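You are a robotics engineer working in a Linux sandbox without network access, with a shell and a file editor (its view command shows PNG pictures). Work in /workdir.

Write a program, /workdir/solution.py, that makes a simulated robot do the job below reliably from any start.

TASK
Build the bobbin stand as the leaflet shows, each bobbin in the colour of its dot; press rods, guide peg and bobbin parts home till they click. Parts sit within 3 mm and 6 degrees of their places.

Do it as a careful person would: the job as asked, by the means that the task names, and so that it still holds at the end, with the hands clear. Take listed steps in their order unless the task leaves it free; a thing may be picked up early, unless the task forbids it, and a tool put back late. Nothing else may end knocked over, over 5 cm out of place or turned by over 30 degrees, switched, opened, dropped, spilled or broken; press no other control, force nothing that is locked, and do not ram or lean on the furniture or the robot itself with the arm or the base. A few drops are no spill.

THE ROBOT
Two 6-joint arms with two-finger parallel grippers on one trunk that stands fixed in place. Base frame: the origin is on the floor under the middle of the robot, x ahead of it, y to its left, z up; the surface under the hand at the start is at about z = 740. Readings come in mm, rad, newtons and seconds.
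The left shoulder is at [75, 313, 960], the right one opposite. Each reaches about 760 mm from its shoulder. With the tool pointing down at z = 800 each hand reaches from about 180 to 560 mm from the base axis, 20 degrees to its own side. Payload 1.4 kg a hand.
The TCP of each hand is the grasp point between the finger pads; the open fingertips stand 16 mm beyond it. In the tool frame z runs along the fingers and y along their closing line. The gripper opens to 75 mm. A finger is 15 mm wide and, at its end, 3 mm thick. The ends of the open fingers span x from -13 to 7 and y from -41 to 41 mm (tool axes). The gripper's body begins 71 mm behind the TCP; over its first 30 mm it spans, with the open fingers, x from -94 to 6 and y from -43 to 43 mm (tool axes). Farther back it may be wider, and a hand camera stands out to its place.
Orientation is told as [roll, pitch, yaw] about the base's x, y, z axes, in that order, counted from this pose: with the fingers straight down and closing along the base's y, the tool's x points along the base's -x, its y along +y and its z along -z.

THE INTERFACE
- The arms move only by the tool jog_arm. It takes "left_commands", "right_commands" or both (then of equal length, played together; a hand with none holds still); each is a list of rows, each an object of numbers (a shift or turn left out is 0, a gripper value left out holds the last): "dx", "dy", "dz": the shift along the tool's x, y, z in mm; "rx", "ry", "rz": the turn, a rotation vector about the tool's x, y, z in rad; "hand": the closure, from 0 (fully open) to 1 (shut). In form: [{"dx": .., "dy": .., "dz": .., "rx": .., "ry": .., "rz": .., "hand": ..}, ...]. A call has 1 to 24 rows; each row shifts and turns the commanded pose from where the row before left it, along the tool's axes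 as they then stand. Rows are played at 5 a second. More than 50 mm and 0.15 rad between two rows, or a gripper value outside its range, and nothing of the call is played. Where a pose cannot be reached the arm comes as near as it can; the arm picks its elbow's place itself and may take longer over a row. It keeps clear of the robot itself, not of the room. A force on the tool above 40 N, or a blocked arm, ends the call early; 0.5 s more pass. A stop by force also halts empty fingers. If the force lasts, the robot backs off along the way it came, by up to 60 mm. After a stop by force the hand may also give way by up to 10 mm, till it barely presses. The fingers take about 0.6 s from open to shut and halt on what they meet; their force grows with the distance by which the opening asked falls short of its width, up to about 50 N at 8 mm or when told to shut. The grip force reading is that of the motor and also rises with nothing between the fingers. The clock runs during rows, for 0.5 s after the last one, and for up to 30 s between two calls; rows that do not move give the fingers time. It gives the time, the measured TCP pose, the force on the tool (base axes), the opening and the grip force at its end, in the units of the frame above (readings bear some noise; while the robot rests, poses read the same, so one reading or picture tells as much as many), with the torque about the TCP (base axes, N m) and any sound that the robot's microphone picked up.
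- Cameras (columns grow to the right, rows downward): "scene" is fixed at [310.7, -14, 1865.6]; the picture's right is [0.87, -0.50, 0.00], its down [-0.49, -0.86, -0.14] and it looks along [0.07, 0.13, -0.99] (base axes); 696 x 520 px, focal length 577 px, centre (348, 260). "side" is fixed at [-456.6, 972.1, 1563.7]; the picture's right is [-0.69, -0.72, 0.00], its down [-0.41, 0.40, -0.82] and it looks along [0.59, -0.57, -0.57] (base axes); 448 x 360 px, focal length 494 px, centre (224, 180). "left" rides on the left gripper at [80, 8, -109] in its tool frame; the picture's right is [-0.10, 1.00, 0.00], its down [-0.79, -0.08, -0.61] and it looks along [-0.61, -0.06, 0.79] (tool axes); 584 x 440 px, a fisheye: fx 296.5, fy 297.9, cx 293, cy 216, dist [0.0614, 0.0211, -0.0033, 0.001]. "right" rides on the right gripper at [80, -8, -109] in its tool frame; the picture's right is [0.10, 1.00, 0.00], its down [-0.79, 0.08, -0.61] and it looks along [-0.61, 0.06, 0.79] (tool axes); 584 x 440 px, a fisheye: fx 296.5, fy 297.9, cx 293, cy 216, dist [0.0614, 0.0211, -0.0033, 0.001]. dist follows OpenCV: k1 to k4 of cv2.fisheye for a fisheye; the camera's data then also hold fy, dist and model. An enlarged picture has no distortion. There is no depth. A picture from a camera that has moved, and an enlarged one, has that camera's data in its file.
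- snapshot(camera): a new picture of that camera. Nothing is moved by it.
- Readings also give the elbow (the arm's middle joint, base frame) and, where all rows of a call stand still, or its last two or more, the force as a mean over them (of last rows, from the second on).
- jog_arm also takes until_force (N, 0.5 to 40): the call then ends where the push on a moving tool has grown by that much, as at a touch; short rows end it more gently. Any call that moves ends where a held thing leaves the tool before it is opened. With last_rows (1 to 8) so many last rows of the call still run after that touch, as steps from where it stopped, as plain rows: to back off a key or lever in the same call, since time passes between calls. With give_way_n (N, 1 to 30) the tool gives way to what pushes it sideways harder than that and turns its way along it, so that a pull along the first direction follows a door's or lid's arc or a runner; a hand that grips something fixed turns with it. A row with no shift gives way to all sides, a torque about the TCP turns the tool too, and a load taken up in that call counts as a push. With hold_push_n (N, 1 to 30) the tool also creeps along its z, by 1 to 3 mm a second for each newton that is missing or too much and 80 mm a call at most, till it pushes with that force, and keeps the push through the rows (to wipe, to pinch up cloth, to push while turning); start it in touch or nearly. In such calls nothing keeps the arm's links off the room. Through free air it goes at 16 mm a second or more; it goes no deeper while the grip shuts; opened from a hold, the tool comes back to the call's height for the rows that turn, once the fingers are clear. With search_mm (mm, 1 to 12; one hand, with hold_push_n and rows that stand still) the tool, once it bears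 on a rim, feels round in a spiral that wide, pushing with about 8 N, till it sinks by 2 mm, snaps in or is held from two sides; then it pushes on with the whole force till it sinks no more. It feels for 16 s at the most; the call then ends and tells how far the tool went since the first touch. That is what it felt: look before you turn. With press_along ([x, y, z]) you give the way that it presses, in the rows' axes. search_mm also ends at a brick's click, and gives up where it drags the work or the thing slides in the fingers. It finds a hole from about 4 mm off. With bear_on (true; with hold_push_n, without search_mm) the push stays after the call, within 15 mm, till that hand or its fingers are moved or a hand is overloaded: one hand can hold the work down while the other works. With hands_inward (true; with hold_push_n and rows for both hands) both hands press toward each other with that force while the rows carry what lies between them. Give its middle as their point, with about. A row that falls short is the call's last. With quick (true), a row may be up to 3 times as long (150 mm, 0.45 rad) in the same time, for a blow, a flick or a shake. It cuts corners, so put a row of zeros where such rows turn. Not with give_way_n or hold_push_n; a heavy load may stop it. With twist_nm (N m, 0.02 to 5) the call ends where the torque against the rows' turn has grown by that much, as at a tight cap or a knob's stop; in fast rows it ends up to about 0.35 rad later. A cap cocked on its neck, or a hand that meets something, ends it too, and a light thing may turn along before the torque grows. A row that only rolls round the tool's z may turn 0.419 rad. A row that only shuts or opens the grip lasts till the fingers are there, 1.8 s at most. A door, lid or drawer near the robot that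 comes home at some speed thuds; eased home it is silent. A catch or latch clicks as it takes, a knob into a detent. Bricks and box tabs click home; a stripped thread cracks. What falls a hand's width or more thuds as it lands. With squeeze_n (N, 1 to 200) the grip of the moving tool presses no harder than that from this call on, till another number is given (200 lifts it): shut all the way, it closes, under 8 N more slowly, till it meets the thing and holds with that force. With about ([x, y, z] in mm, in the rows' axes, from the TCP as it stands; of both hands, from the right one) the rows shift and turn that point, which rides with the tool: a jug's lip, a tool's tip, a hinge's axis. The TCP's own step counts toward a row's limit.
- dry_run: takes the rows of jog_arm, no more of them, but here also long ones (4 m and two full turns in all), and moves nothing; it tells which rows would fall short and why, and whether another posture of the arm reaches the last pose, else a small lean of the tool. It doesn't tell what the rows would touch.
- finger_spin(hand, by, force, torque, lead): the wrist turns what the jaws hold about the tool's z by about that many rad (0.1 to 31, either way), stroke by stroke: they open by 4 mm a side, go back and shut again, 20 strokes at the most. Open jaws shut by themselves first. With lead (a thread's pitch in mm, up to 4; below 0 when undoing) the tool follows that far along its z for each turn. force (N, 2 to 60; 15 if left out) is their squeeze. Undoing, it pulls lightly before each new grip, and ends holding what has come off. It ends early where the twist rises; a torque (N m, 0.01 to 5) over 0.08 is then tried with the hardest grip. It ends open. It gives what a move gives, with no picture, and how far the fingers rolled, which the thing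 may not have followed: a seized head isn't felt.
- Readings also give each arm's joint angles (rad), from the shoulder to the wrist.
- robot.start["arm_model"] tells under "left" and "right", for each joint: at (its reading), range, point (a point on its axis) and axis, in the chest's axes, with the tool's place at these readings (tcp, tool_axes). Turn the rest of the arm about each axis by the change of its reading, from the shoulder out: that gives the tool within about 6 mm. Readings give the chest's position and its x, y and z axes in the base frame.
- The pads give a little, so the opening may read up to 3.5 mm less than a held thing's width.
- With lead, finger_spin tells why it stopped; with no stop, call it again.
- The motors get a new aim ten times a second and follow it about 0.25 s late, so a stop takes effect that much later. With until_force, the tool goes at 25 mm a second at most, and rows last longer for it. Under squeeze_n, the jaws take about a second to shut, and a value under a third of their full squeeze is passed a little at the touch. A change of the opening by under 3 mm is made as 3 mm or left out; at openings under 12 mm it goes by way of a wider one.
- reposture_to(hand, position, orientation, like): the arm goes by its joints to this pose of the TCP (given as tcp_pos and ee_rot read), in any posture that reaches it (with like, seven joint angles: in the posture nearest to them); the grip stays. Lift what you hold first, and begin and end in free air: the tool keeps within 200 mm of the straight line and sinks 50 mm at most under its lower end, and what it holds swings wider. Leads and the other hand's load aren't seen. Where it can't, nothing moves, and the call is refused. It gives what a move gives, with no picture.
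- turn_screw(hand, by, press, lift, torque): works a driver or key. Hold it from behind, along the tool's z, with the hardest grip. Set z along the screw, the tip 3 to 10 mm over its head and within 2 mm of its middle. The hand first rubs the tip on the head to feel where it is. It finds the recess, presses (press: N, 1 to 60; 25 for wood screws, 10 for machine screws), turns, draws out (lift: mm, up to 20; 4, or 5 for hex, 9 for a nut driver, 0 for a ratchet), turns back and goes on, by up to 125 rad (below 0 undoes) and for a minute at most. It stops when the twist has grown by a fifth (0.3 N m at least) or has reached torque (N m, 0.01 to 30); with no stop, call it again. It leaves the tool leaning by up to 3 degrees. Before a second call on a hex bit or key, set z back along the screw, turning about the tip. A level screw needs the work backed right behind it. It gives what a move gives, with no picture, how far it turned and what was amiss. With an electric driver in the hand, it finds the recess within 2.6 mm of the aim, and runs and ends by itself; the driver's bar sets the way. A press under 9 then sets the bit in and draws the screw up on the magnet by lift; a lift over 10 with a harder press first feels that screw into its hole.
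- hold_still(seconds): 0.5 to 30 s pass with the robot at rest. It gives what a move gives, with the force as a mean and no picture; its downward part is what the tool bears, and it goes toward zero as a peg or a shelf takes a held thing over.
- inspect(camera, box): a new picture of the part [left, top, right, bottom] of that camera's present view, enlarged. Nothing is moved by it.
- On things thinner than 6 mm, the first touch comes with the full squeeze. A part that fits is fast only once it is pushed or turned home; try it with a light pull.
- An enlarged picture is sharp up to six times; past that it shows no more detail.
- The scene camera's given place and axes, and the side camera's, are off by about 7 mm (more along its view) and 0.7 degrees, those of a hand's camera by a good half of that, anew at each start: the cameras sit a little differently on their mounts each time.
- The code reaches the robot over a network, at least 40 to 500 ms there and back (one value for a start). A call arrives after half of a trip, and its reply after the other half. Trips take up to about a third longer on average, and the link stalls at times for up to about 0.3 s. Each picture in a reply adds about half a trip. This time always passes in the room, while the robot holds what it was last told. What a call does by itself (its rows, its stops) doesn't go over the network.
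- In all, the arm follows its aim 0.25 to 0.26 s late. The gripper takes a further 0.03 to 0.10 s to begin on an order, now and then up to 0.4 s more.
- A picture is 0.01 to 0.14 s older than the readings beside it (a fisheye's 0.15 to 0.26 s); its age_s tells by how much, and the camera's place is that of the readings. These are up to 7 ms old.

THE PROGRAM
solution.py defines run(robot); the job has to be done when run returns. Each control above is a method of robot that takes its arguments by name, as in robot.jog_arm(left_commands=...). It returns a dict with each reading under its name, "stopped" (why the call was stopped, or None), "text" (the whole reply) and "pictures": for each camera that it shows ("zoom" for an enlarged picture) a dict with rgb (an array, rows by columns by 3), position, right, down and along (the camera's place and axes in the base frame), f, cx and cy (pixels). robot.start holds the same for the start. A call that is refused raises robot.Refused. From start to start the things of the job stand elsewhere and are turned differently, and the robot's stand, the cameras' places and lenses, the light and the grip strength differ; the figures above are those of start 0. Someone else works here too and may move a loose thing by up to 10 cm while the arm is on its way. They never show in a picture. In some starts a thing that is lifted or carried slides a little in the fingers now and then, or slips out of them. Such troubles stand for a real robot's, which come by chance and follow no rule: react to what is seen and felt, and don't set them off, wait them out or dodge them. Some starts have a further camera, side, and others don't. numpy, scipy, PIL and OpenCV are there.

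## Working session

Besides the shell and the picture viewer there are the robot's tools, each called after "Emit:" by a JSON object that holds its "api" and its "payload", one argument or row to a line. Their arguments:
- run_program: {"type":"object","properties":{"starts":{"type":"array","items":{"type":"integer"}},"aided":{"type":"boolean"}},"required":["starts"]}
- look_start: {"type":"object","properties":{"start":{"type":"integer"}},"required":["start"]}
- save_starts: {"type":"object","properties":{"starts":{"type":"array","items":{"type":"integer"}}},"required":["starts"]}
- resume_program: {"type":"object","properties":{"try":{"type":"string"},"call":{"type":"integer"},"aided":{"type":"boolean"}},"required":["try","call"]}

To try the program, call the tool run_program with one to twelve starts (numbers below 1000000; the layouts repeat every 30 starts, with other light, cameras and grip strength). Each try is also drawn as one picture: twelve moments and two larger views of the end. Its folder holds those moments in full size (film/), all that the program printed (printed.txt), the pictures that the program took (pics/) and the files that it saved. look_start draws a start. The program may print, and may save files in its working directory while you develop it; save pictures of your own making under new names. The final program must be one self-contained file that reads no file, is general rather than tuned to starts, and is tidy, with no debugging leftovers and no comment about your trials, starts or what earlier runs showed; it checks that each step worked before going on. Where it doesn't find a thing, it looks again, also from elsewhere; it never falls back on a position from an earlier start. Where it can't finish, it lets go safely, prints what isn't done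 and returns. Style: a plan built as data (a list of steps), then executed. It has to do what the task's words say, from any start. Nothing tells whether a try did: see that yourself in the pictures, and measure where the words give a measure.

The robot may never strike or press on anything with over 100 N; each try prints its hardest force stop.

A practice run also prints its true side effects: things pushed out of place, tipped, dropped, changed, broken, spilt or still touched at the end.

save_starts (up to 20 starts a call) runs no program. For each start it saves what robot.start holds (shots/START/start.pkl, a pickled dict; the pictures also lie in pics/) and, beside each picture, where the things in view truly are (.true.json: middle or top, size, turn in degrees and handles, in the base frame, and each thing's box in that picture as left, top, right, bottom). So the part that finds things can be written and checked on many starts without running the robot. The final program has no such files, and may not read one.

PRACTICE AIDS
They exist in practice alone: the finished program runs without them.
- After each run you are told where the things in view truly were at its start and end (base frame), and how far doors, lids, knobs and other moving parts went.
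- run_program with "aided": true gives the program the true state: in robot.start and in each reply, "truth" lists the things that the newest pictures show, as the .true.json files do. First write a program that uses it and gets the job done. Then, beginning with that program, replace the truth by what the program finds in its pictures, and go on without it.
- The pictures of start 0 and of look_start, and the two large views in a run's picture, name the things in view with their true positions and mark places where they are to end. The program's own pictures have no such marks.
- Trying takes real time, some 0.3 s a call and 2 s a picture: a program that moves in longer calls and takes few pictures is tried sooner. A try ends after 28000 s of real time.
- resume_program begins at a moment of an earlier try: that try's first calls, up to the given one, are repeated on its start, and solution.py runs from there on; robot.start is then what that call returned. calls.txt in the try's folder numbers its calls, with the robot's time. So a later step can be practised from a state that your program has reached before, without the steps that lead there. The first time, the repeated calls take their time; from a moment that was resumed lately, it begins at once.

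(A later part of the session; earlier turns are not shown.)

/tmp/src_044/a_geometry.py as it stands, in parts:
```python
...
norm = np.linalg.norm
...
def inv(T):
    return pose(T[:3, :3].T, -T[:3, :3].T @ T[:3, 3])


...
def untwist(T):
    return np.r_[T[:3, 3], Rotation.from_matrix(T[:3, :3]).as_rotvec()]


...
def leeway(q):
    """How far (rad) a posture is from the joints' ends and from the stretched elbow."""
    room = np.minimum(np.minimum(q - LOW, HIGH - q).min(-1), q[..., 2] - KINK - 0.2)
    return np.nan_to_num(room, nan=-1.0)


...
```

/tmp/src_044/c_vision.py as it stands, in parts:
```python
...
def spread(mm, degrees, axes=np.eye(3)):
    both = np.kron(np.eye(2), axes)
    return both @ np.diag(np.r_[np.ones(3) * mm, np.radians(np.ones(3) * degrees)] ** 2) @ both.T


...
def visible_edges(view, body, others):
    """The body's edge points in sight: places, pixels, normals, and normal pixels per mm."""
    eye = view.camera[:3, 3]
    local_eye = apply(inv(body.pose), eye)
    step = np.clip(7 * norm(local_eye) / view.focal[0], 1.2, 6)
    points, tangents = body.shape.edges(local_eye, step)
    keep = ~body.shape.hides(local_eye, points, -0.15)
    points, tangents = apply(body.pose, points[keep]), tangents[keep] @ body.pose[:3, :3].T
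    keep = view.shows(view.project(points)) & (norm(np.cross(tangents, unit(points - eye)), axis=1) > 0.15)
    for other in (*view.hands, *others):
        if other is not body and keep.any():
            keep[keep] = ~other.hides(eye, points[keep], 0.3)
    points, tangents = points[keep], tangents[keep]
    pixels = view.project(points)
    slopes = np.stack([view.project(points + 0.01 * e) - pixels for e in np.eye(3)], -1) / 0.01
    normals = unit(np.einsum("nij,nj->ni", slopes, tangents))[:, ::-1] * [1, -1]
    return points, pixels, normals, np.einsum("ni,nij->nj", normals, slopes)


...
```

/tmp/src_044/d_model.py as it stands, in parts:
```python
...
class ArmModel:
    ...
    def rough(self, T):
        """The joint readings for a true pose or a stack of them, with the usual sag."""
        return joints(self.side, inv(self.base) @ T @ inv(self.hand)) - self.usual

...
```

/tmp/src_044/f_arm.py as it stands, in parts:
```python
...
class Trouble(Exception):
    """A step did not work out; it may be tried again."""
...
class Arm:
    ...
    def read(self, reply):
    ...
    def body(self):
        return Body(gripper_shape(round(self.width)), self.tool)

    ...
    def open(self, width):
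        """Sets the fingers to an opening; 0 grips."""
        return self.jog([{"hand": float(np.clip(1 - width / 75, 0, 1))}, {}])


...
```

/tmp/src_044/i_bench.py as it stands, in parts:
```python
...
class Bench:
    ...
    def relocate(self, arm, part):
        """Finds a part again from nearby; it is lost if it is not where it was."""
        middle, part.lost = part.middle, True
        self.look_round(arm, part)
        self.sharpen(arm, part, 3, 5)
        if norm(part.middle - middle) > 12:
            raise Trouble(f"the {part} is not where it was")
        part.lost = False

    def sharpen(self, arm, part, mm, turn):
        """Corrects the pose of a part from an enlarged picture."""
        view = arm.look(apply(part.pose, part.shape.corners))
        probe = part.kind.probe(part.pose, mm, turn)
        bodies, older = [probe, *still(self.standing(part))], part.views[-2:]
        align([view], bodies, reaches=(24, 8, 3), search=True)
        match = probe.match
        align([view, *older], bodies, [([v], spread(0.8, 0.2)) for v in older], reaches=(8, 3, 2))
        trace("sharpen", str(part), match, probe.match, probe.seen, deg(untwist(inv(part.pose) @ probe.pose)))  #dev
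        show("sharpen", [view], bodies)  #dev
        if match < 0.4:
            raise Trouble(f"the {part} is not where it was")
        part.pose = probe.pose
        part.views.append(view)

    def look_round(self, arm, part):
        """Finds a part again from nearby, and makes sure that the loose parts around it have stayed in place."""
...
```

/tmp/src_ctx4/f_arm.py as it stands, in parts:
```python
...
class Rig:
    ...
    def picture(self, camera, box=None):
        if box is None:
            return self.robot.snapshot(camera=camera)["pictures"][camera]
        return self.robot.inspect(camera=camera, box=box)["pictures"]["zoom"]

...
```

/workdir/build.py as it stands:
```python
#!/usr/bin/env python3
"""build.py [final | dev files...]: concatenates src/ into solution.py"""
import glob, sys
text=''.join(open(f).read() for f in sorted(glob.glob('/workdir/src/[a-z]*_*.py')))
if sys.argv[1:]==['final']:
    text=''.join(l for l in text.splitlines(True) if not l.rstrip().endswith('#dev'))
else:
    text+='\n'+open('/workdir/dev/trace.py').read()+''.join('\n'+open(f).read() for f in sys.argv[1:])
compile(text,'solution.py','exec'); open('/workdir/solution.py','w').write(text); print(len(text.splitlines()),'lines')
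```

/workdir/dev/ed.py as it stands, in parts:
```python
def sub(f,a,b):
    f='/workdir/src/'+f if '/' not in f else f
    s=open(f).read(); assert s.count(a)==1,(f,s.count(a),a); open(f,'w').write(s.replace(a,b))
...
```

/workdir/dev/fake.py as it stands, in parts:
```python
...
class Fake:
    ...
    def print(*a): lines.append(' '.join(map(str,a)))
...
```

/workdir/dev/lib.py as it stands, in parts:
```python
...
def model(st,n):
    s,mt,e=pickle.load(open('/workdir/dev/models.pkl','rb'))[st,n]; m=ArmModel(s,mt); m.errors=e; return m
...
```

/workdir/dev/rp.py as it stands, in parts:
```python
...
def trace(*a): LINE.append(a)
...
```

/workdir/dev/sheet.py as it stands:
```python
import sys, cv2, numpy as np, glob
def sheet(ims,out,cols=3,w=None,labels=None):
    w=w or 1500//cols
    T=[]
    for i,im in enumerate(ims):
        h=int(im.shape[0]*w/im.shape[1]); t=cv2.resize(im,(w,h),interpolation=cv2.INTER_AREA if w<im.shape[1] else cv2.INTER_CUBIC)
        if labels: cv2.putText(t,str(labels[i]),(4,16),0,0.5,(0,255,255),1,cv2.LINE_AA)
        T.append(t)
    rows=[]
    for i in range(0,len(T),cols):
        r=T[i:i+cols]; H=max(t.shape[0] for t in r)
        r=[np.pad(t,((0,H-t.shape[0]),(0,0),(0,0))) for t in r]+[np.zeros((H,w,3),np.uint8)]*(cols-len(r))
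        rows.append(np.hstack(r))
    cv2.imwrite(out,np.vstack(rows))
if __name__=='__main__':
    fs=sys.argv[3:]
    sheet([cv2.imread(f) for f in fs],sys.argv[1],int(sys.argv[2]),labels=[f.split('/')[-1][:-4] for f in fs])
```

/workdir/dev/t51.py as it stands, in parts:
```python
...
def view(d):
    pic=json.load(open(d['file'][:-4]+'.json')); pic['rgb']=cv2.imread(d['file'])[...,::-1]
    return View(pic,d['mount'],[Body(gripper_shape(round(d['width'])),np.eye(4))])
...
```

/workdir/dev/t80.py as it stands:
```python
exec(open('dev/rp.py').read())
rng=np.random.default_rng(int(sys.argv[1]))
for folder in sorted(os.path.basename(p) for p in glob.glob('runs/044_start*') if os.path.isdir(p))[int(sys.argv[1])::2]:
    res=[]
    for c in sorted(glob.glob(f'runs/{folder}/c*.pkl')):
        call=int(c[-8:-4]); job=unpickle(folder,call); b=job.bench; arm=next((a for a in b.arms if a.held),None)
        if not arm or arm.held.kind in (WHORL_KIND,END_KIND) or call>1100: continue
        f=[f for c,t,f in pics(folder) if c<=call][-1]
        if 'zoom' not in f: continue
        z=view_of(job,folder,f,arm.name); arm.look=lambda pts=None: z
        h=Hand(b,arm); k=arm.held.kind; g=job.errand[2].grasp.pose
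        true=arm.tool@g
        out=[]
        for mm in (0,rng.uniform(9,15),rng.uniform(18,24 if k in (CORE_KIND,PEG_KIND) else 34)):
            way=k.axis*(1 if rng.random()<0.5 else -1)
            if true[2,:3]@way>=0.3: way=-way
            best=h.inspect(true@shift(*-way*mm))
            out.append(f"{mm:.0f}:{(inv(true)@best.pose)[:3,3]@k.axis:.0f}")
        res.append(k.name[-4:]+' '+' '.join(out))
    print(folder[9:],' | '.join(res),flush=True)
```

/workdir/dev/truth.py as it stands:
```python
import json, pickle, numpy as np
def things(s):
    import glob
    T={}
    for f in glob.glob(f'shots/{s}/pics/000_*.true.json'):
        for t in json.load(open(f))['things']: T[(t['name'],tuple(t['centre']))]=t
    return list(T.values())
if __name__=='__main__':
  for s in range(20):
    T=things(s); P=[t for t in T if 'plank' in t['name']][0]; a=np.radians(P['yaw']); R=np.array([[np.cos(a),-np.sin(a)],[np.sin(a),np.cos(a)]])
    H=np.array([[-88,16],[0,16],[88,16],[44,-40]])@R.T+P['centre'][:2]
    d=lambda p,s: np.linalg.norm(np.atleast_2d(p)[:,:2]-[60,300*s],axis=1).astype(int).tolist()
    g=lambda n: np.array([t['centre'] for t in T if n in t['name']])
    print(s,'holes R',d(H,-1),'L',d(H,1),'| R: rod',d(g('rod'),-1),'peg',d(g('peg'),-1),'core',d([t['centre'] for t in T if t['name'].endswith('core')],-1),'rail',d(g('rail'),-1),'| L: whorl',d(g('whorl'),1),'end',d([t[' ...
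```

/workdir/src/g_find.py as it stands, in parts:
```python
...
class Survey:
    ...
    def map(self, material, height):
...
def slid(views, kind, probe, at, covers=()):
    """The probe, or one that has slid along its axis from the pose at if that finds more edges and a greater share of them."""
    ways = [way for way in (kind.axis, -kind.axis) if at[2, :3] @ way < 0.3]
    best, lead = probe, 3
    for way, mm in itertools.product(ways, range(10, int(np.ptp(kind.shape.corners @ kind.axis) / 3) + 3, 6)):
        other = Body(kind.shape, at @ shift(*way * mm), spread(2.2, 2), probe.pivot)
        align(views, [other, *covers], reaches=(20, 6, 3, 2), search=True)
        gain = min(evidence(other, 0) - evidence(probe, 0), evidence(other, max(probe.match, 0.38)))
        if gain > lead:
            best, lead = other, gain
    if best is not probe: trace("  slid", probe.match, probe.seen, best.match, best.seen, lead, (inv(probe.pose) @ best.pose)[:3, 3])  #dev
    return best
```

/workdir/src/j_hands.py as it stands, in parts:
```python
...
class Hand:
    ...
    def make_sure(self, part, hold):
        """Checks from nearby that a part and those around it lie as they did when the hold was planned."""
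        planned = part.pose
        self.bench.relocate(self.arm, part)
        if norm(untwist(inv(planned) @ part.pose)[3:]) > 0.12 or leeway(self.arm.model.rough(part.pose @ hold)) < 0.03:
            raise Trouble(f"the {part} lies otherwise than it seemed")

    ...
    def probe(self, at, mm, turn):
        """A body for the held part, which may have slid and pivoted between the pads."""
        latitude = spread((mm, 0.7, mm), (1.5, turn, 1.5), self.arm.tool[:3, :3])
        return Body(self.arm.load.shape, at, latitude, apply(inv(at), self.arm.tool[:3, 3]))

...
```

```bash
cd /workdir && python - <<'E'
exec(open('dev/ed.py').read())
sub('src/g_find.py','spread(2.2, 2), probe.pivot)','spread(2.2, 2), probe.pivot - way * mm)')
sub('src/c_vision.py','7 * norm(local_eye) / view.focal[0]','7 * norm(local_eye - body.pivot) / view.focal[0]')
E
cat > /tmp/sum80.py <<'E'
import sys,re
n={};bad=[]
for l in sys.stdin:
    st=l.split()[0]
    for seg in l.split(' ',1)[1].split('|'):
        w=seg.split(); k=w[0]; r=[tuple(map(int,x.split(':'))) for x in w[1:]]
        for j,(mm,d) in enumerate(r):
            ok=abs(d-(r[0][1] if j else 0))<5
            n.setdefault((k,j),[]).append(ok)
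            if not ok: bad.append(f'{st} {k} {mm}:{d}')
print({k:f'{sum(v)}/{len(v)}' for k,v in n.items()}); print(bad)
E
(timeout 570 python dev/t80.py 0 > /tmp/o0.txt 2>&1 &) ; timeout 570 python dev/t80.py 1 > /tmp/o1.txt 2>&1; sleep 8; cat /tmp/o0.txt /tmp/o1.txt | python /tmp/sum80.py; grep -n "lies otherwise" -B7 runs/044_start95/trace.txt | grep -v spare | cut -c1-170 | head -60
```

```text
{('peg', 0): '20/20', ('peg', 1): '20/20', ('peg', 2): '20/20', ('rod', 0): '37/38', ('rod', 1): '36/38', ('rod', 2): '36/38', ('core', 0): '52/52', ('core', 1): '52/52', ('core', 2): '51/52', ('rail', 0): '20/20', ('rail', 1): '14/20', ('rail', 2): '14/20'}
['100 rod 0:-17', '103 rod 23:23', '103 rod 10:9', '103 rod 13:-8', '103 rail 15:5', '103 rail 20:20', '103 rail 25:14', '107 rod 25:24', '91 rail 11:-8', '91 rail 21:10', '94 rail 11:11', '94 rail 23:-23', '96 rail 10:-9', '96 rail 26:13', '96 rail 11:-9', '102 core 20:18', '105 rail 9:-9', '105 rail 31:-21']
438-=== purple whorl left -1.1 55 55 seat 622.3
439-  followed [-1. -8. 12. -5.  1. -4.]
440-round 0.38 115 [ 0.63 -0.95  2.48]
441-  neighbour orange whorl 0.86 170
442-  neighbour teal end 0.89 160
443-sharpen purple whorl 0.52 0.53 419 [ 1.13 -0.62 -0.32 -1.86  2.03  0.  ]
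444-   pic 34
445:TROUBLE the purple whorl lies otherwise than it seemed
--
449-=== purple whorl left -1.27 39 55 seat 635.6
450-  followed [-3.  4.  1. -2. -5.  0.]
451-round 0.39 119 [ 0.35 -1.45  1.53]
452-  neighbour orange whorl 0.75 130
453-  neighbour teal end 0.89 108
454-sharpen purple whorl 0.42 0.25 773 [-0.2   0.07  0.48 -0.01 -0.12 -0.  ]
455-   pic 35
456:TROUBLE the purple whorl lies otherwise than it seemed
--
459-=== purple whorl left -1.75 28 55 seat 642.3
460-  followed [ -1.   7. -12.  12.  -1.   1.]
461-round 0.4 116 [-0.1   4.12  2.76]
462-  neighbour orange whorl 0.76 118
463-  neighbour teal end 0.88 76
464-sharpen purple whorl 0.52 0.22 1174 [-1.26  1.63 -0.02 -0.   -0.02  0.  ]
465-   pic 36
466:TROUBLE the purple whorl lies otherwise than it seemed
--
469-=== purple whorl left -1.92 19 55 seat 648.8
470-  followed [ 1. -4.  1. -1. -2. -1.]
471-round 0.19 114 [-0.56  8.    2.26]
472-  neighbour orange whorl 0.84 140
473-  neighbour teal end 1.0 25
474-sharpen purple whorl 0.5 0.2 1151 [-1.64 -0.32 -2.81 -1.1   5.7   0.01]
475-   pic 37
476:TROUBLE the purple whorl lies otherwise than it seemed
```

```bash
cd /workdir; grep -n "guess purple whorl" runs/044_start95/trace.txt | head -5 | cut -c1-150; sed -n 476,500p runs/044_start95/trace.txt | grep -v spare | cut -c1-170; ls runs/044_start95 | grep -E "^v0(0[0-9]|3[3-9]|4[0-2])" | tr '\n' ' '; cd runs/044_start95 && python ../../dev/sheet.py /tmp/s.png 3 v034_sharpen.jpg v035_sharpen.jpg v036_sharpen.jpg v037_sharpen.jpg v038_sharpen.jpg v041_sharpen.jpg
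```

```text
59:  guess purple whorl 0.99 0.83 [434.25 507.87 758.55] 
501:  guess purple whorl 0.99 0.78 [481.14 455.23 763.12] 
503:  guess purple whorl 0.85 0.36 [422.67 322.26 774.53] spare
504:  guess purple whorl 0.85 0.33 [414.87 316.87 777.33] spare
505:  guess purple whorl 0.85 0.33 [412.3  320.23 773.74] spare
TROUBLE the purple whorl lies otherwise than it seemed
plank 1.0 189
  plank moved by 3.62
=== purple whorl left -2.01 7 55 seat 655.5
  followed [ 1.  0.  1. -0.  2.  0.]
round 0.36 108 [0.5  6.93 2.49]
  neighbour orange whorl 0.86 126
  neighbour teal end 0.0 0.0
sharpen purple whorl 0.35 0.15 1117 [-0.33 -1.27 -0.14  0.07  0.09  0.  ]
   pic 38
TROUBLE the purple whorl is not where it was
plank 1.0 189
  plank moved by 3.61
  followed [ 1. -5. 10. -6.  3. -4.]
  followed [  3.   6. -12.   9.   3.   9.]
  followed [-4. -4.  8. -5. -2. -5.]
  followed [ 1.  2. -3.  0.  2.  4.]
  followed [ 3. -7.  8. -1. -3.  1.]
  followed [ -2.  -1.  -1.  -3.  -0. -10.]
  followed [-0. -9. 15. -1.  3.  9.]
tray 1.05 0.92 444.0 420.0 88.0
  guess teal end 1.0 0.85 [405.14 418.82 760.09] 
  guess orange whorl 0.97 0.86 [332.59 513.01 760.94] 
  guess purple end 0.97 0.83 [417.46 302.61 759.99] 
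  guess teal whorl 0.99 0.79 [546.15 354.99 761.68] 
v001_survey.jpg v002_survey.jpg v003_examine.jpg v004_sharpen.jpg v005_sharpen.jpg v006_feel.jpg v007_sharpen.jpg v008_sharpen.jpg v009_feel.jpg v033_measure.jpg v034_sharpen.jpg v035_sharpen.jpg v036_sharpen.jpg v037_sharpen.jpg v038_sharpen.jpg v039_survey.jpg v040_examine.jpg v041_sharpen.jpg v042_sharpen.jpg 
```

View /tmp/s.png

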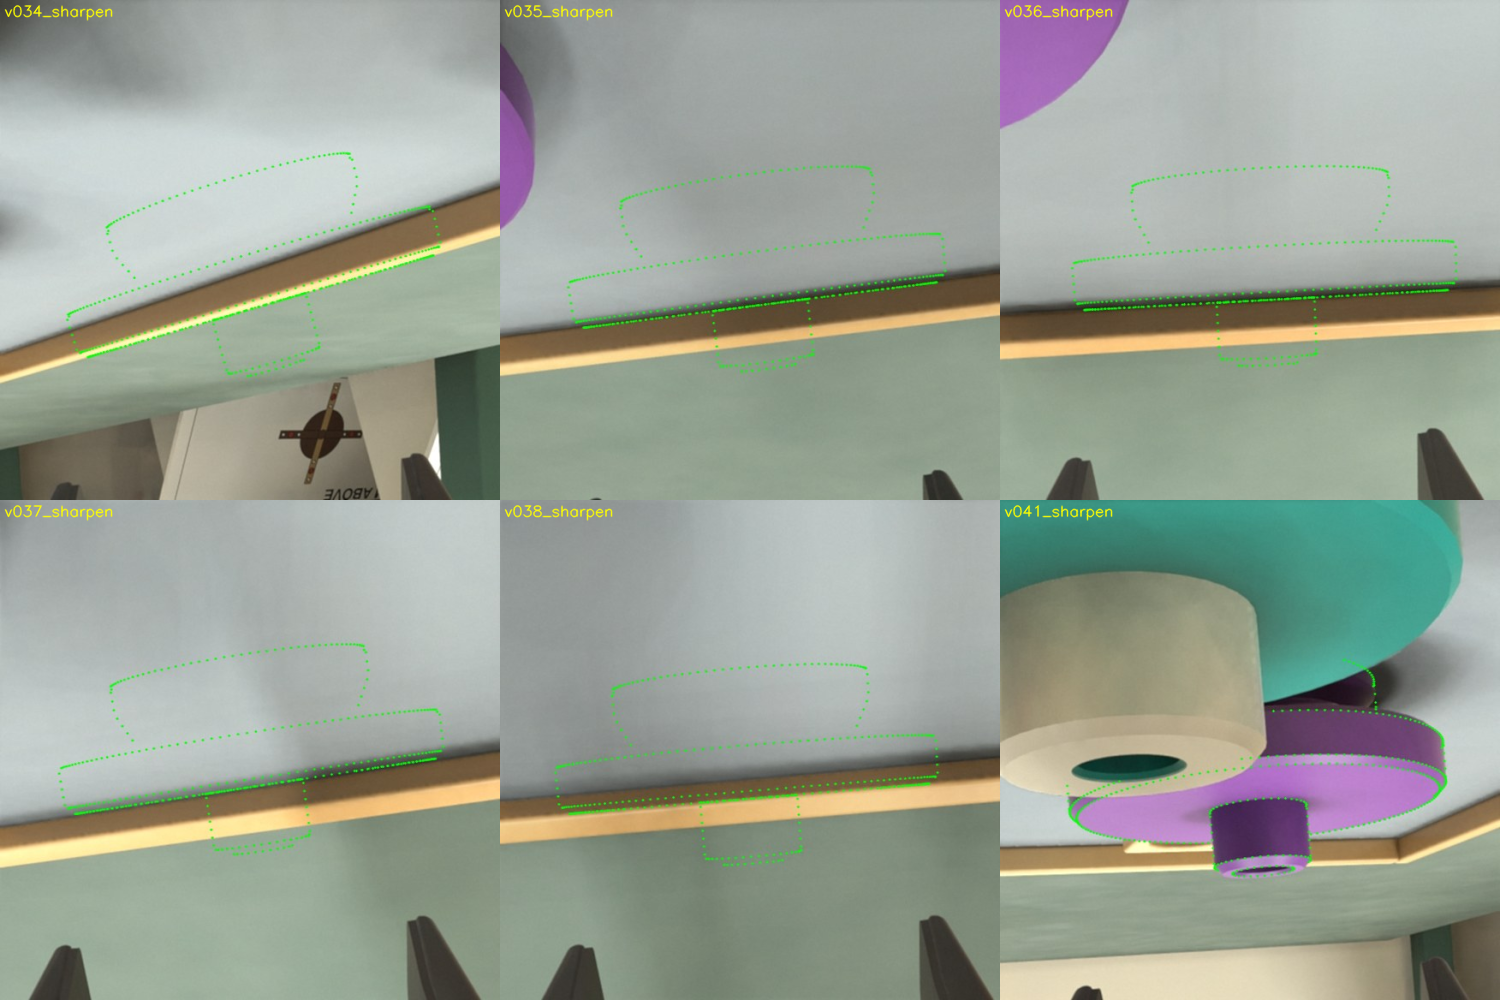

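```bash
cd /workdir && python - <<'E'
import glob,re,numpy as np
D={}
for f in glob.glob('runs/044_start*/trace.txt')+glob.glob('runs/040_start*/trace.txt'):
    L=open(f).read().split('\n'); r=None
    for i,l in enumerate(L):
        if l.startswith('round '): r=float(l.split()[1]),float(l.split()[2])
        elif l.startswith('sharpen ') and r:
            m=re.match(r'sharpen (.*?) ([\d.]+) ([\d.]+) ([\d.]+)',l); k=m.group(1).split()[-1]
            bad=any(x.startswith('TROUBLE') for x in L[i+1:i+3])
            D.setdefault((k,bad),[]).append((r[0],float(m.group(2)),f[5:17])); r=None
for k,v in sorted(D.items()):
    v.sort(key=lambda t:t[0]+t[1])
    print(k,len(v),[(a,b,c[1:3]+c[9:].strip('/t')) for a,b,c in (v[:9] if not k[1] else v[-8:])])
E
```

```text
('core', False) 181 [(0.49, 0.47, '4048'), (0.6, 0.43, '4048'), (0.67, 0.44, '4037'), (0.56, 0.56, '4043'), (0.64, 0.52, '44107'), (0.73, 0.44, '4033'), (0.62, 0.55, '4041'), (0.68, 0.5, '4033'), (0.67, 0.52, '4037')]
('core', True) 3 [(0.08, 0.04, '4048'), (0.14, 0.05, '4039'), (0.69, 0.49, '4033')]
('end', False) 84 [(0.62, 0.68, '4031'), (0.66, 0.64, '4031'), (0.64, 0.66, '4031'), (0.69, 0.62, '4031'), (0.71, 0.6, '4031'), (0.63, 0.69, '4031'), (0.68, 0.64, '4031'), (0.69, 0.64, '4031'), (0.67, 0.66, '4031')]
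('end', True) 1 [(0.82, 0.87, '4037')]
('peg', False) 43 [(0.56, 0.47, '4037'), (0.78, 0.66, '4495'), (0.75, 0.71, '44107'), (0.64, 0.83, '44108'), (0.68, 0.79, '4048'), (0.77, 0.72, '4048'), (0.83, 0.68, '4039'), (0.8, 0.75, '4049'), (0.78, 0.77, '4041')]
('peg', True) 4 [(0.4, 0.27, '4032'), (0.49, 0.24, '4035'), (0.55, 0.5, '4033'), (0.94, 0.91, '4030')]
('rail', False) 45 [(0.85, 0.73, '4044'), (0.84, 0.83, '4044'), (0.81, 0.96, '44100'), (0.98, 0.85, '4496'), (0.96, 0.87, '4030'), (0.92, 0.92, '4491'), (0.98, 0.96, '44103'), (0.94, 1.0, '4039'), (0.98, 0.98, '4496')]
('rod', False) 75 [(0.49, 0.76, '44103'), (0.62, 0.63, '4044'), (0.44, 0.96, '4044'), (0.65, 0.91, '4495'), (0.62, 0.95, '4043'), (0.85, 0.85, '4048'), (0.85, 0.86, '4491'), (0.79, 0.92, '44108'), (0.77, 0.95, '4491')]
('rod', True) 1 [(0.0, 0.0, '4044')]
('whorl', False) 69 [(0.48, 0.96, '4495'), (0.7, 0.81, '4494'), (0.74, 0.78, '4033'), (0.58, 0.95, '44105'), (0.75, 0.8, '4495'), (0.75, 0.81, '4498'), (0.74, 0.83, '4493'), (0.67, 0.9, '44100'), (0.76, 0.82, '4496')]
('whorl', True) 5 [(0.19, 0.5, '4495'), (0.36, 0.35, '4495'), (0.39, 0.42, '4495'), (0.38, 0.52, '4495'), (0.4, 0.52, '4495')]
```

```bash
cd /workdir && python - <<'E'
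exec(open('dev/ed.py').read())
sub('src/j_hands.py','''        self.bench.relocate(self.arm, part)
        if norm(untwist(inv(planned) @ part.pose)[3:]) > 0.12 or leeway(self.arm.model.rough(part.pose @ hold)) < 0.03:
''','''        match = self.bench.relocate(self.arm, part)
        if norm(untwist(inv(planned) @ part.pose)[3:]) > 0.12 or leeway(self.arm.model.rough(part.pose @ hold)) < 0.03:
            part.lost = match < 0.6
''')
sub('src/i_bench.py','''        """Finds a part again from nearby; it is lost if it is not where it was."""
        middle, part.lost = part.middle, True
        self.look_round(arm, part)
        self.sharpen(arm, part, 3, 5)
''','''        """Finds a part again from nearby, and tells how well; it is lost if it is not where it was."""
        middle, part.lost = part.middle, True
        self.look_round(arm, part)
        match = self.sharpen(arm, part, 3, 5)
''')
sub('src/i_bench.py','''            raise Trouble(f"the {part} is not where it was")
        part.lost = False
''','''            raise Trouble(f"the {part} is not where it was")
        part.lost = False
        return match
''')
sub('src/i_bench.py','''        """Corrects the pose of a part from an enlarged picture."""''','''        """Corrects the pose of a part from an enlarged picture; tells how well it matches."""''')
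sub('src/i_bench.py','''        part.views.append(view)
''','''        part.views.append(view)
        return match
''')
E
grep -B9 -A3 "fell short" runs/044_start94/trace.txt | grep -v spare | cut -c1-260; echo; grep -B9 -A12 "cannot reach there" runs/044_start103/trace.txt | cut -c1-200; echo; grep -c "^!!" runs/044_start*/trace.txt | tr '\n' ' '; grep -h "^!!" runs/044_start*/trace.txt | cut -c1-170 | sed -E 's/[0-9.]+/N/g' | sort | uniq -c
```

```text
feel 0.93 96 [ 0.44  1.21 -0.48  0.42  0.01 -0.46]
  slides [60. 53. 54. 54. 48. 47. 45. 42. 40. 38. 36. 47. 47. 45. 43. 43. 37. 35. 32. 25. 23.]
   pic 121
CHECKPOINT 988 cpu 184
  followed [-6.  0. -2.  1. -4. -6.]
!! 1651.5 None stopped in row 6 (right hand): the held thing left the tool; the commanded pose is now the measured one
TROUBLE a move was stopped: stopped in row 6 (right hand): the held thing left the tool; the commanded pose is now the measured one
  followed [-3. -6.  7. -1.  2.  4.]
SHORT row 2 (row 2: joint 4 at its end (1 is at the shoulder); short by 5.0 mm and 0.0 rad) [ 478.57 -190.61  935.91] [ 311.26  310.57 1010.5 ] [ 0.58  0.85  0.99  1.48  2.13 -0.97]
TROUBLE the right arm fell short
plank 0.95 147
  plank moved by 0.38
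  followed [ -2. -10.  38. -74. -10.   1.]

feel 0.93 199 [ 0.53 -0.4  -0.16  0.05 -0.03 -0.06]
  slides [126.  92.  79.  71.  64.  66.  55.  52.  46.  43.  40.  96.  73.  76.  78.  80.  81.  87.  90.  90.  98.]
   pic 120
CHECKPOINT 959 cpu 194
  followed [ 4. -2.  3.  1.  8.  4.]
  followed [ -1.   6. -15.   7.  -4.   1.]
feel 0.68 171 [ 2.7  -0.1   3.68  0.02 -0.51 -0.05]
  slides [ 65.  18.  21.  32.  14.  36.  -4.  -3. -14.  17.  15.  47.  38.  58.  83.  56.  61.  65.  66.  97.  96.]
   pic 121
TROUBLE the right arm cannot reach there
plank 0.97 69
  followed [ 2.  1. -0. -1.  2.  2.]
plank 1.0 166
  plank moved by 0.32
  followed [ 5. -4. -2.  1.  2.  5.]
CHECKPOINT 970 cpu 195
plank 1.0 137
  plank moved by 0.19
  followed [-5.  5. -7.  8. -1. -6.]
  followed [ 1.  2.  1. -5.  6. -0.]
  followed [-2. -6.  6.  4. -1.  6.]
  followed [ 6.  1. -6. -0. -4.  4.]

runs/044_start100/trace.txt:10 runs/044_start102/trace.txt:10 runs/044_start103/trace.txt:11 runs/044_start105/trace.txt:10 runs/044_start107/trace.txt:10 runs/044_start108/trace.txt:10 runs/044_start91/trace.txt:12 runs/044_start93/trace.txt:10 runs/044_start94/trace.txt:12 runs/044_start95/trace.txt:10 runs/044_start96/trace.txt:11 runs/044_start98/trace.txt:10       2 !! N None stopped in row N (left hand): the held thing left the tool; the commanded pose is now the measured one
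      3 !! N None stopped in row N (right hand): the held thing left the tool; the commanded pose is now the measured one
    120 !! N snap None
      1 !! N thud stopped in row N (left hand): the held thing left the tool; the commanded pose is now the measured one
```

```bash
cd /workdir && sed -n 1,39p src/f_arm.py; sed -n 62,106p src/f_arm.py; sed -n 129,205p src/f_arm.py
```

```text
# ---------------------------------------------------------------------- arms

UNFIXED = np.eye(4)


class Trouble(Exception):
    """A step did not work out; it may be tried again."""


class Rig:
    """The robot with both arms, whose state follows every reply. The arms keep berth mm more from each other than from things."""

    def __init__(self, robot):
        self.robot, self.clicks, self.berth = robot, 0, 25.0
        self.arms = [Arm(self, name) for name in SIDES]
        self.note(robot.start)

    def note(self, reply):
        for arm in self.arms:
            arm.read(reply)
        self.clicks += any(word in str(reply.get("heard")) for word in ("snap", "click"))
        self.time = reply["time"]
        self.reply = reply  #dev
        if reply.get("heard") or reply.get("stopped"): trace("!!", reply["time"], reply.get("heard"), reply["stopped"])  #dev
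        return reply

    def call(self, tool, **arguments):
        try:
            return self.note(getattr(self.robot, tool)(**arguments))
        except self.robot.Refused as refusal:
            raise Trouble(f"{tool} was refused: {refusal}")

    def lens(self, name):
        view = View(self.robot.start["pictures"][name])
        view.mat = mat_tone(view)
        return view

        self.held = self.load = None
        self.lens = rig.lens(name)
        self.model = ArmModel(self.side, inv(self.told(rig.robot.start)) @ self.lens.camera)

    def told(self, reply):
        turn = Rotation.from_euler("xyz", reply[f"{self.name}_ee_rot"]).as_matrix()
        return pose(turn @ FINGERS_DOWN, reply[f"{self.name}_tcp_pos"])

    def read(self, reply):
        q = joints(self.side, self.told(reply))
        if np.isnan(q).any():
            q = np.delete(reply[f"{self.name}_joint angles"], 2)
        before, self.q, self.width = self.q, q, reply[f"{self.name}_grip_width"]
        self.force = np.array(reply.get(f"{self.name}_mean force", reply[f"{self.name}_ft_force"]))  #dev
        if before is None:
            self.rebase(np.zeros(6))
        else:
            self.way = np.clip(self.way + (q[0] - before[0]) / 0.0015, -1, 1)
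            self.update()

    def update(self, fix=None):
        self.fix = self.fix if fix is None else fix
        flex = self.model.sag * STIFFNESS * (self.wish + self.lead - self.q)
        self.tool = self.fix @ self.model.tool(self.q - flex, self.way)

    @property
    def other(self):
        return self.rig.arms[self is self.rig.arms[0]]

    def body(self):
        return Body(gripper_shape(round(self.width)), self.tool)

    def bulk(self):
        """The arm's links and what the hand holds, as bodies."""
        links = [Body(Shape().hull((axis[:, None] + BALL).reshape(-1, 3)), np.eye(4)) for axis in self.model.links(self.q)]
        return links + ([Body(self.load.shape, self.tool @ self.load.pose)] if self.load else [])

    def points(self, T):
        """Points all over the arm and its load with the tool at T, for the other arm to keep away from."""
        hand = [PALM.skin[::6], fingers(FINGER.skin[::3], self.width)]
        if self.load:
            hand.append(apply(self.load.pose, self.load.shape.skin[::6]))
        links = np.vstack(self.model.links(np.nan_to_num(self.model.rough(T))))
        return np.r_[apply(T, np.vstack(hand)), (links[:, None] + BALL).reshape(-1, 3)]

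            aims = [forward(self.side, q) for q in np.add(wishes, leads)]
            steps = [untwist(inv(A) @ B).round(6).tolist() for A, B in zip(aims, aims[1:])]
            reply = self.jog([dict(zip(("dx", "dy", "dz", "rx", "ry", "rz"), step)) for step in steps], **options)
            if reply["stopped"]:
                break
            shortfall = "".join(str(reply[key]) for key in reply if "reach" in key)
            row = int(re.findall(r"\d+", shortfall + " 1")[0])
            self.wish, self.lead = (np.mean(wishes[row - 1:row + 1], 0), leads[row]) if shortfall else (wishes[-1], leads[-1])
            self.update()
            if shortfall:
                trace("SHORT", shortfall, self.tool[:3, 3], self.other.tool[:3, 3], self.q)  #dev
                self.rig.berth = min(self.rig.berth + 15 * ("other arm" in shortfall), 80)
                raise Trouble(f"the {self.name} arm fell short")
        return reply

    def posture(self, T):
        q = self.model.readings(inv(self.fix) @ T, self.way)
        if leeway(q) < -0.15:
            raise Trouble(f"the {self.name} arm cannot reach there")
        return q

    def follow(self, path, speed=40):
        """Goes through free air along a list of postures, starting and ending gently."""
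        fine = np.vstack([between(self.side, a, b, speed / 4, speed / 1400) for a, b in zip(path, path[1:])])
        marks, last, self.fix = [0], len(fine) - 1, UNFIXED
        while marks[-1] < last:
            marks.append(marks[-1] + int(np.clip(min(marks[-1] + 2, (last - marks[-1]) / 2), 1, 4)))
        self.rebase(self.lead)
        check(self.play(fine[marks], rest=1))
        trace("  followed", (1000 * (self.wish - self.q)).round())  #dev
        self.rebase(self.lead)

    def straight(self, *tools, step=15, rest=0, **options):
        """Moves the tool along straight lines through the given poses."""
        postures = []
        for A, B in zip((self.fix @ self.model.tool(self.wish - self.trim, self.way), *tools), tools):
            change = untwist(inv(A) @ B)
            count = int(max(norm(change[:3]) / step, norm(change[3:]) / 0.08)) + 1
            postures += [self.posture(blend(A, B, (i + 1) / count)) for i in range(count)]
        return self.play(postures, rest, **options)

    def settle(self, T, mm, points=np.zeros((1, 3)), tries=6):
        """Goes to the pose T and corrects the aim until points that ride with the tool are in place.

        Corrections that did not help, as when the tool touches something, are taken back.
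        """
        trials = []
        for _ in range(tries):
            check(self.straight(T))
            miss = inv(self.tool) @ T
            off = norm(apply(miss, points) - points, axis=1).max()
            trace("settle", deg(untwist(miss)), off)  #dev
            if off < mm and norm(untwist(miss)[3:]) < 0.015 * mm:
                return
            trials.append((off, self.trim))
            self.trim = np.clip(self.trim + 0.4 * (self.posture(T) - self.q), -0.02, 0.02)
        if off > 0.8 * trials[0][0]:
            self.trim = trials[0][1]
        if off > mm + 3:
            raise Trouble(f"something is in the way of the {self.name} hand")

    def push(self, T, point, *forces):
        """Holds the pose T while a point of the tool exerts one force after another."""
        q, aims = self.posture(T), [self.wish - self.trim]
        for force in np.array(forces) @ T[:3, :3] @ forward(self.side, q)[:3, :3].T:
            aims += [*between(self.side, aims[-1], self.model.strained(q, point, force), 8, 0.04)]
            aims.append(aims[-1])
        return self.play(aims[1:], rest=1)

    def open(self, width):
        """Sets the fingers to an opening; 0 grips."""
        return self.jog([{"hand": float(np.clip(1 - width / 75, 0, 1))}, {}])


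def check(reply):
    if reply["stopped"]:
        raise Trouble(f"a move was stopped: {reply['stopped']}")
```

```bash
cd /workdir && cat dev/x16.py; timeout 400 python dev/fake.py 6 2>&1 | tail -3
```

```text
# deliberate drops
PATIENCE=5000
DROP={}
travel_=Bench.travel
def travel(s,arm,T,make_way=True):
    p=arm.held
    if p is not None and make_way and not p.overturned and p.kind in DROP and norm(T[:2,3]-arm.tool[:2,3])>100:
        DROP[p.kind]-=1
        if DROP[p.kind]==0:
            rng=DROP['rng']; s.make_room(arm,T); path=s.way_to(arm,T,12)
            if path:
                fine=np.vstack([between(arm.side,a,b,10,.03) for a,b in zip(path,path[1:])])
                k=max(int(len(fine)*rng.uniform(.2,.9)),2); arm.follow([arm.q,*fine[:k:4],fine[k]])
                if p.kind in (WHORL_KIND,END_KIND) and rng.random()<.7:
                    for _ in range(40):
                        G=shift(0,0,rng.uniform(0,40))@arm.tool@pose(rot(rng.normal(0,1,3)))
                        if (G@arm.load.pose)[2,2]<0.05 and leeway(arm.model.rough(G))>.1 and s.clutter(beside=arm.other).slack(arm.model,G,arm.width,arm.load,15)>=15:
                            with contextlib.suppress(Trouble): travel_(s,arm,G)
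                            break
                trace('DROP',str(p),(arm.tool@arm.load.pose)[:3,3],(arm.tool@arm.load.pose)[:3,2])
                arm.open(70); arm.open(0)
                raise Trouble(f'dev drop of the {p}')
    return travel_(s,arm,T,make_way)
Bench.travel=travel
def run(robot):
    rng=np.random.default_rng(int(abs(robot.start['left_tcp_pos'][0]*1000+robot.start['right_tcp_pos'][1]*10)))
    DROP.update({'rng':rng,WHORL_KIND:int(rng.integers(1,4)),END_KIND:int(rng.integers(1,4))})
    u=rng.random()
    if u<.45: DROP[ROD_KIND]=int(rng.integers(1,4))
    elif u<.65: DROP[PEG_KIND]=1
    else: DROP[CORE_KIND]=int(rng.integers(1,4))
    if rng.random()<.5: DROP[RAIL_KIND]=1
    run_(Counted(robot))
6 cpu 90 t 625 jogs 325 todo 0 watch 26 [-0.4 -0.1  0.5] []
```

```bash
cd /workdir && echo "exec(open('/workdir/dev/x16.py').read())" > dev/x17.py && ./build.py dev/xt.py dev/x17.py && rm -rf /tmp/src_045 && cp -r src /tmp/src_045
```

```text
2493 lines
```

Emit:
{"api": "run_program", "payload": {
  "starts": [120,122,127,129,131,134,136,139,126,137,133,121]
}}

```text
start 120: the program ran to its end; ended at 3505 s after 1565 calls; force stops 0; side effects: kate core purple on the floor; picture: runs/045_start120/film.png
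truly, at the start (base frame, mm): bobbin stand plank middle [374.0, 146.0, 755.0], turned -52.0 degrees; orange bobbin whorl middle [218.0, 581.0, 760.0], turned -97.0 degrees; teal bobbin whorl middle [452.0, 364.0, 760.0], turned 131.0 degrees; purple bobbin whorl middle [293.0, 523.0, 760.0], turned 179.0 degrees; beech top rail middle [327.0, -198.0, 756.0], turned -79.0 degrees; white guide peg middle [246.0, -190.0, 755.0], turned -118.0 degrees; steel bobbin rod middle [452.0, -105.0, 820.0], turned -93.0 degrees; orange bobbin core middle [209.0, -136.0, 763.0], turned -130.0 degrees; orange bobbin end middle [374.0, 482.0, 761.0], turned -168.0 degrees; steel bobbin rod middle [450.0, -155.0, 820.0], turned -93.0 degrees; teal bobbin core middle [395.0, -145.0, 763.0], turned -146.0 degrees; teal bobbin end middle [418.0, 582.0, 761.0], turned -177.0 degrees; steel bobbin rod middle [447.0, -205.0, 820.0], turned -93.0 degrees; purple bobbin core middle [235.0, -80.0, 763.0], turned -91.0 degrees; purple bobbin end middle [343.0, 375.0, 761.0], turned -180.0 degrees; bobbin core tray middle [328.0, -179.0, 755.0], turned -93.0 degrees
truly, at the end (base frame, mm): bobbin stand plank middle [374.0, 146.0, 755.0], turned -52.0 degrees; orange bobbin whorl middle [332.0, 225.0, 784.0], turned 38.0 degrees; teal bobbin whorl middle [386.0, 156.0, 784.0], turned -99.0 degrees; purple bobbin whorl middle [440.0, 87.0, 784.0], turned -14.0 degrees; beech top rail middle [562.0, -55.0, 750.0], turned -60.0 degrees; white guide peg middle [369.0, 86.0, 787.0], turned 34.0 degrees; steel bobbin rod middle [441.0, 86.0, 826.0], turned -74.0 degrees; orange bobbin core middle [332.0, 225.0, 823.0], turned -59.0 degrees; orange bobbin end middle [374.0, 482.0, 761.0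], turned -168.0 degrees; steel bobbin rod middle [332.0, 225.0, 826.0], turned -32.0 degrees; teal bobbin core middle [386.0, 156.0, 823.0], turned -81.0 degrees; teal bobbin end middle [418.0, 582.0, 761.0], turned -177.0 degrees; steel bobbin rod middle [386.0, 156.0, 826.0], turned -52.0 degrees; purple bobbin core middle [395.0, 618.0, 17.0], turned -73.0 degrees; purple bobbin end middle [343.0, 375.0, 761.0], turned -180.0 degrees; bobbin core tray middle [328.0, -179.0, 755.0], turned -93.0 degrees
seated guide peg True 337
seated rod True 425
seated rod True 522
seated rod True 658
seated purple whorl False 743
seated teal whorl False 839
Trying again: dev drop of the orange whorl.
seated orange whorl False 1017
seated orange core True 1154
seated teal core True 1271
Trying again: dev drop of the purple core.
Trying again: the purple core is not to be found.
Trying again: the purple core is not to be found.
Trying again: the purple core is not to be found.
Trying again: the purple core is not to be found.
Trying again: the purple core is not to be found.
Trying again: the purple core is not to be found.
Trying again: the purple core is not to be found.
Trying again: the purple core is not to be found.
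Trying again: the purple core is not to be found.
Trying again: the purple core is not to be found.
Trying again: the purple core is not to be found.
Giving up: too many attempts have failed.
Not done: the purple core is not fitted.
Not done: the orange end is not fitted.
Not done: the teal end is not fitted.
Not done: the purple end is not fitted.
Not done: the rail is not fitted.

start 122: the program ran to its end; ended at 1967 s after 1051 calls; force stops 0; side effects: kate end teal is still touched; picture: runs/045_start122/film.png
truly, at the start (base frame, mm): bobbin stand plank middle [440.0, 106.0, 755.0], turned 112.0 degrees; orange bobbin whorl middle [258.0, 510.0, 760.0], turned -171.0 degrees; teal bobbin whorl middle [496.0, 383.0, 760.0], turned -89.0 degrees; purple bobbin whorl middle [408.0, 542.0, 760.0], turned -91.0 degrees; beech top rail middle [397.0, -233.0, 756.0], turned 86.0 degrees; white guide peg middle [423.0, -88.0, 761.0], turned -111.0 degrees; steel bobbin rod middle [509.0, -137.0, 820.0], turned -91.0 degrees; orange bobbin core middle [313.0, -162.0, 763.0], turned -31.0 degrees; orange bobbin end middle [259.0, 353.0, 761.0], turned -67.0 degrees; steel bobbin rod middle [508.0, -187.0, 820.0], turned -91.0 degrees; teal bobbin core middle [263.0, -258.0, 763.0], turned -121.0 degrees; teal bobbin end middle [407.0, 449.0, 761.0], turned -32.0 degrees; steel bobbin rod middle [507.0, -237.0, 820.0], turned -91.0 degrees; purple bobbin core middle [270.0, -130.0, 763.0], turned 5.0 degrees; purple bobbin end middle [406.0, 344.0, 761.0], turned -78.0 degrees; bobbin core tray middle [387.0, -214.0, 755.0], turned -91.0 degrees
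truly, at the end (base frame, mm): bobbin stand plank middle [439.0, 107.0, 755.0], turned 112.0 degrees; orange bobbin whorl middle [457.0, 19.0, 784.0], turned 30.0 degrees; teal bobbin whorl middle [423.0, 100.0, 784.0], turned 27.0 degrees; purple bobbin whorl middle [391.0, 182.0, 784.0], turned -171.0 degrees; beech top rail middle [400.0, -195.0, 756.0], turned 94.0 degrees; white guide peg middle [459.0, 163.0, 787.0], turned 114.0 degrees; steel bobbin rod middle [457.0, 19.0, 826.0], turned 43.0 degrees; orange bobbin core middle [457.0, 19.0, 823.0], turned -151.0 degrees; orange bobbin end middle [457.0, 19.0, 863.0], turned -157.0 degrees; steel bobbin rod middle [391.0, 182.0, 826.0], turned -28.0 degrees; teal bobbin core middle [423.0, 100.0, 823.0], turned 162.0 degrees; teal bobbin end middle [447.0, 136.0, 819.0], turned 1.0 degrees; steel bobbin rod middle [424.0, 101.0, 826.0], turned -46.0 degrees; purple bobbin core middle [391.0, 182.0, 823.0], turned 98.0 degrees; purple bobbin end middle [406.0, 344.0, 761.0], turned -78.0 degrees; bobbin stand leaflet middle [757.0, 120.0, 873.0], turned -78.0 degrees
seated guide peg True 309
seated rod True 366
seated rod True 424
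Trying again: dev drop of the rod.
Trying again: something is in the way of the right hand.
Trying again: the rod is not to be seen in the fingers.
Trying again: the rod is not where it was.
seated rod True 658
Trying again: dev drop of the orange whorl.
seated orange whorl False 809
seated teal whorl False 884
seated purple whorl False 949
Trying again: a move was stopped: stopped in row 7 (left hand): the held thing left the tool; the commanded pose is now the measured one.
seated purple core True 1168
seated teal core True 1304
seated orange core True 1393
seated orange end True 1479
Trying again: dev drop of the teal end.
Trying again: there is no free way for the left arm.
Trying again: there is no free way for the left arm.
Trying again: there is no free way for the left arm.
Trying again: there is no free way for the left arm.
Trying again: there is no free way for the left arm.
Trying again: there is no free way for the left arm.
Trying again: there is no free way for the left arm.
Trying again: there is no free way for the left arm.
Trying again: there is no free way for the left arm.
Trying again: there is no free way for the left arm.
Trying again: there is no free way for the left arm.
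Trying again: there is no free way for the left arm.
Trying again: there is no free way for the left arm.
Giving up: too many attempts have failed.
Trying again: there is no free way for the left arm.
Trying again: there is no free way for the left arm.
Trying again: there is no free way for the left arm.
Trying again: there is no free way for the left arm.
Not done: the teal end is not fitted.
Not done: the purple end is not fitted.
Not done: the rail is not fitted.

start 127: the program ran to its end; ended at 1577 s after 1059 calls; force stops 0; side effects: none; picture: runs/045_start127/film.png
truly, at the start (base frame, mm): bobbin stand plank middle [437.0, 82.0, 755.0], turned 147.0 degrees; orange bobbin whorl middle [314.0, 472.0, 760.0], turned 152.0 degrees; teal bobbin whorl middle [525.0, 298.0, 760.0], turned -66.0 degrees; purple bobbin whorl middle [441.0, 436.0, 760.0], turned -4.0 degrees; beech top rail middle [473.0, -306.0, 756.0], turned -83.0 degrees; white guide peg middle [597.0, -193.0, 762.0], turned 167.0 degrees; steel bobbin rod middle [558.0, -216.0, 820.0], turned -83.0 degrees; orange bobbin core middle [321.0, -355.0, 763.0], turned 21.0 degrees; orange bobbin end middle [304.0, 313.0, 761.0], turned 169.0 degrees; steel bobbin rod middle [564.0, -265.0, 820.0], turned -83.0 degrees; teal bobbin core middle [519.0, -302.0, 763.0], turned -172.0 degrees; teal bobbin end middle [574.0, 452.0, 761.0], turned -15.0 degrees; steel bobbin rod middle [570.0, -315.0, 820.0], turned -83.0 degrees; purple bobbin core middle [340.0, -295.0, 763.0], turned -161.0 degrees; purple bobbin end middle [395.0, 317.0, 761.0], turned -146.0 degrees; bobbin end tray middle [453.0, 378.0, 748.0], turned -88.0 degrees
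truly, at the end (base frame, mm): bobbin stand plank middle [435.0, 79.0, 755.0], turned 147.0 degrees; orange bobbin whorl middle [500.0, 18.0, 784.0], turned 65.0 degrees; teal bobbin whorl middle [426.0, 66.0, 784.0], turned -90.0 degrees; purple bobbin whorl middle [353.0, 114.0, 784.0], turned -85.0 degrees; beech top rail middle [426.0, 66.0, 898.0], turned 147.0 degrees; white guide peg middle [420.0, 137.0, 787.0], turned 179.0 degrees; steel bobbin rod middle [426.0, 66.0, 826.0], turned -43.0 degrees; orange bobbin core middle [500.0, 18.0, 823.0], turned -170.0 degrees; orange bobbin end middle [500.0, 18.0, 863.0], turned -175.0 degrees; steel bobbin rod middle [352.0, 114.0, 826.0], turned -34.0 degrees; teal bobbin core middle [426.0, 66.0, 823.0], turned -64.0 degrees; teal bobbin end middle [426.0, 66.0, 863.0], turned -58.0 degrees; steel bobbin rod middle [500.0, 18.0, 826.0], turned -53.0 degrees; purple bobbin core middle [353.0, 114.0, 823.0], turned 97.0 degrees; purple bobbin end middle [353.0, 114.0, 863.0], turned -177.0 degrees; bobbin end tray middle [453.0, 378.0, 748.0], turned -88.0 degrees
seated guide peg True 290
seated rod True 361
seated rod True 437
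seated rod True 511
seated orange whorl False 566
Trying again: dev drop of the teal whorl.
seated teal whorl False 715
seated purple whorl False 776
seated orange core True 888
Trying again: dev drop of the teal core.
seated teal core True 1070
seated purple core True 1157
seated orange end True 1255
seated teal end True 1304
Trying again: dev drop of the purple end.
seated purple end True 1459
seated rail False 1567
The bobbin stand is built.

start 129: the program ran to its end; ended at 2922 s after 1443 calls; force stops 0; side effects: none; picture: runs/045_start129/film.png
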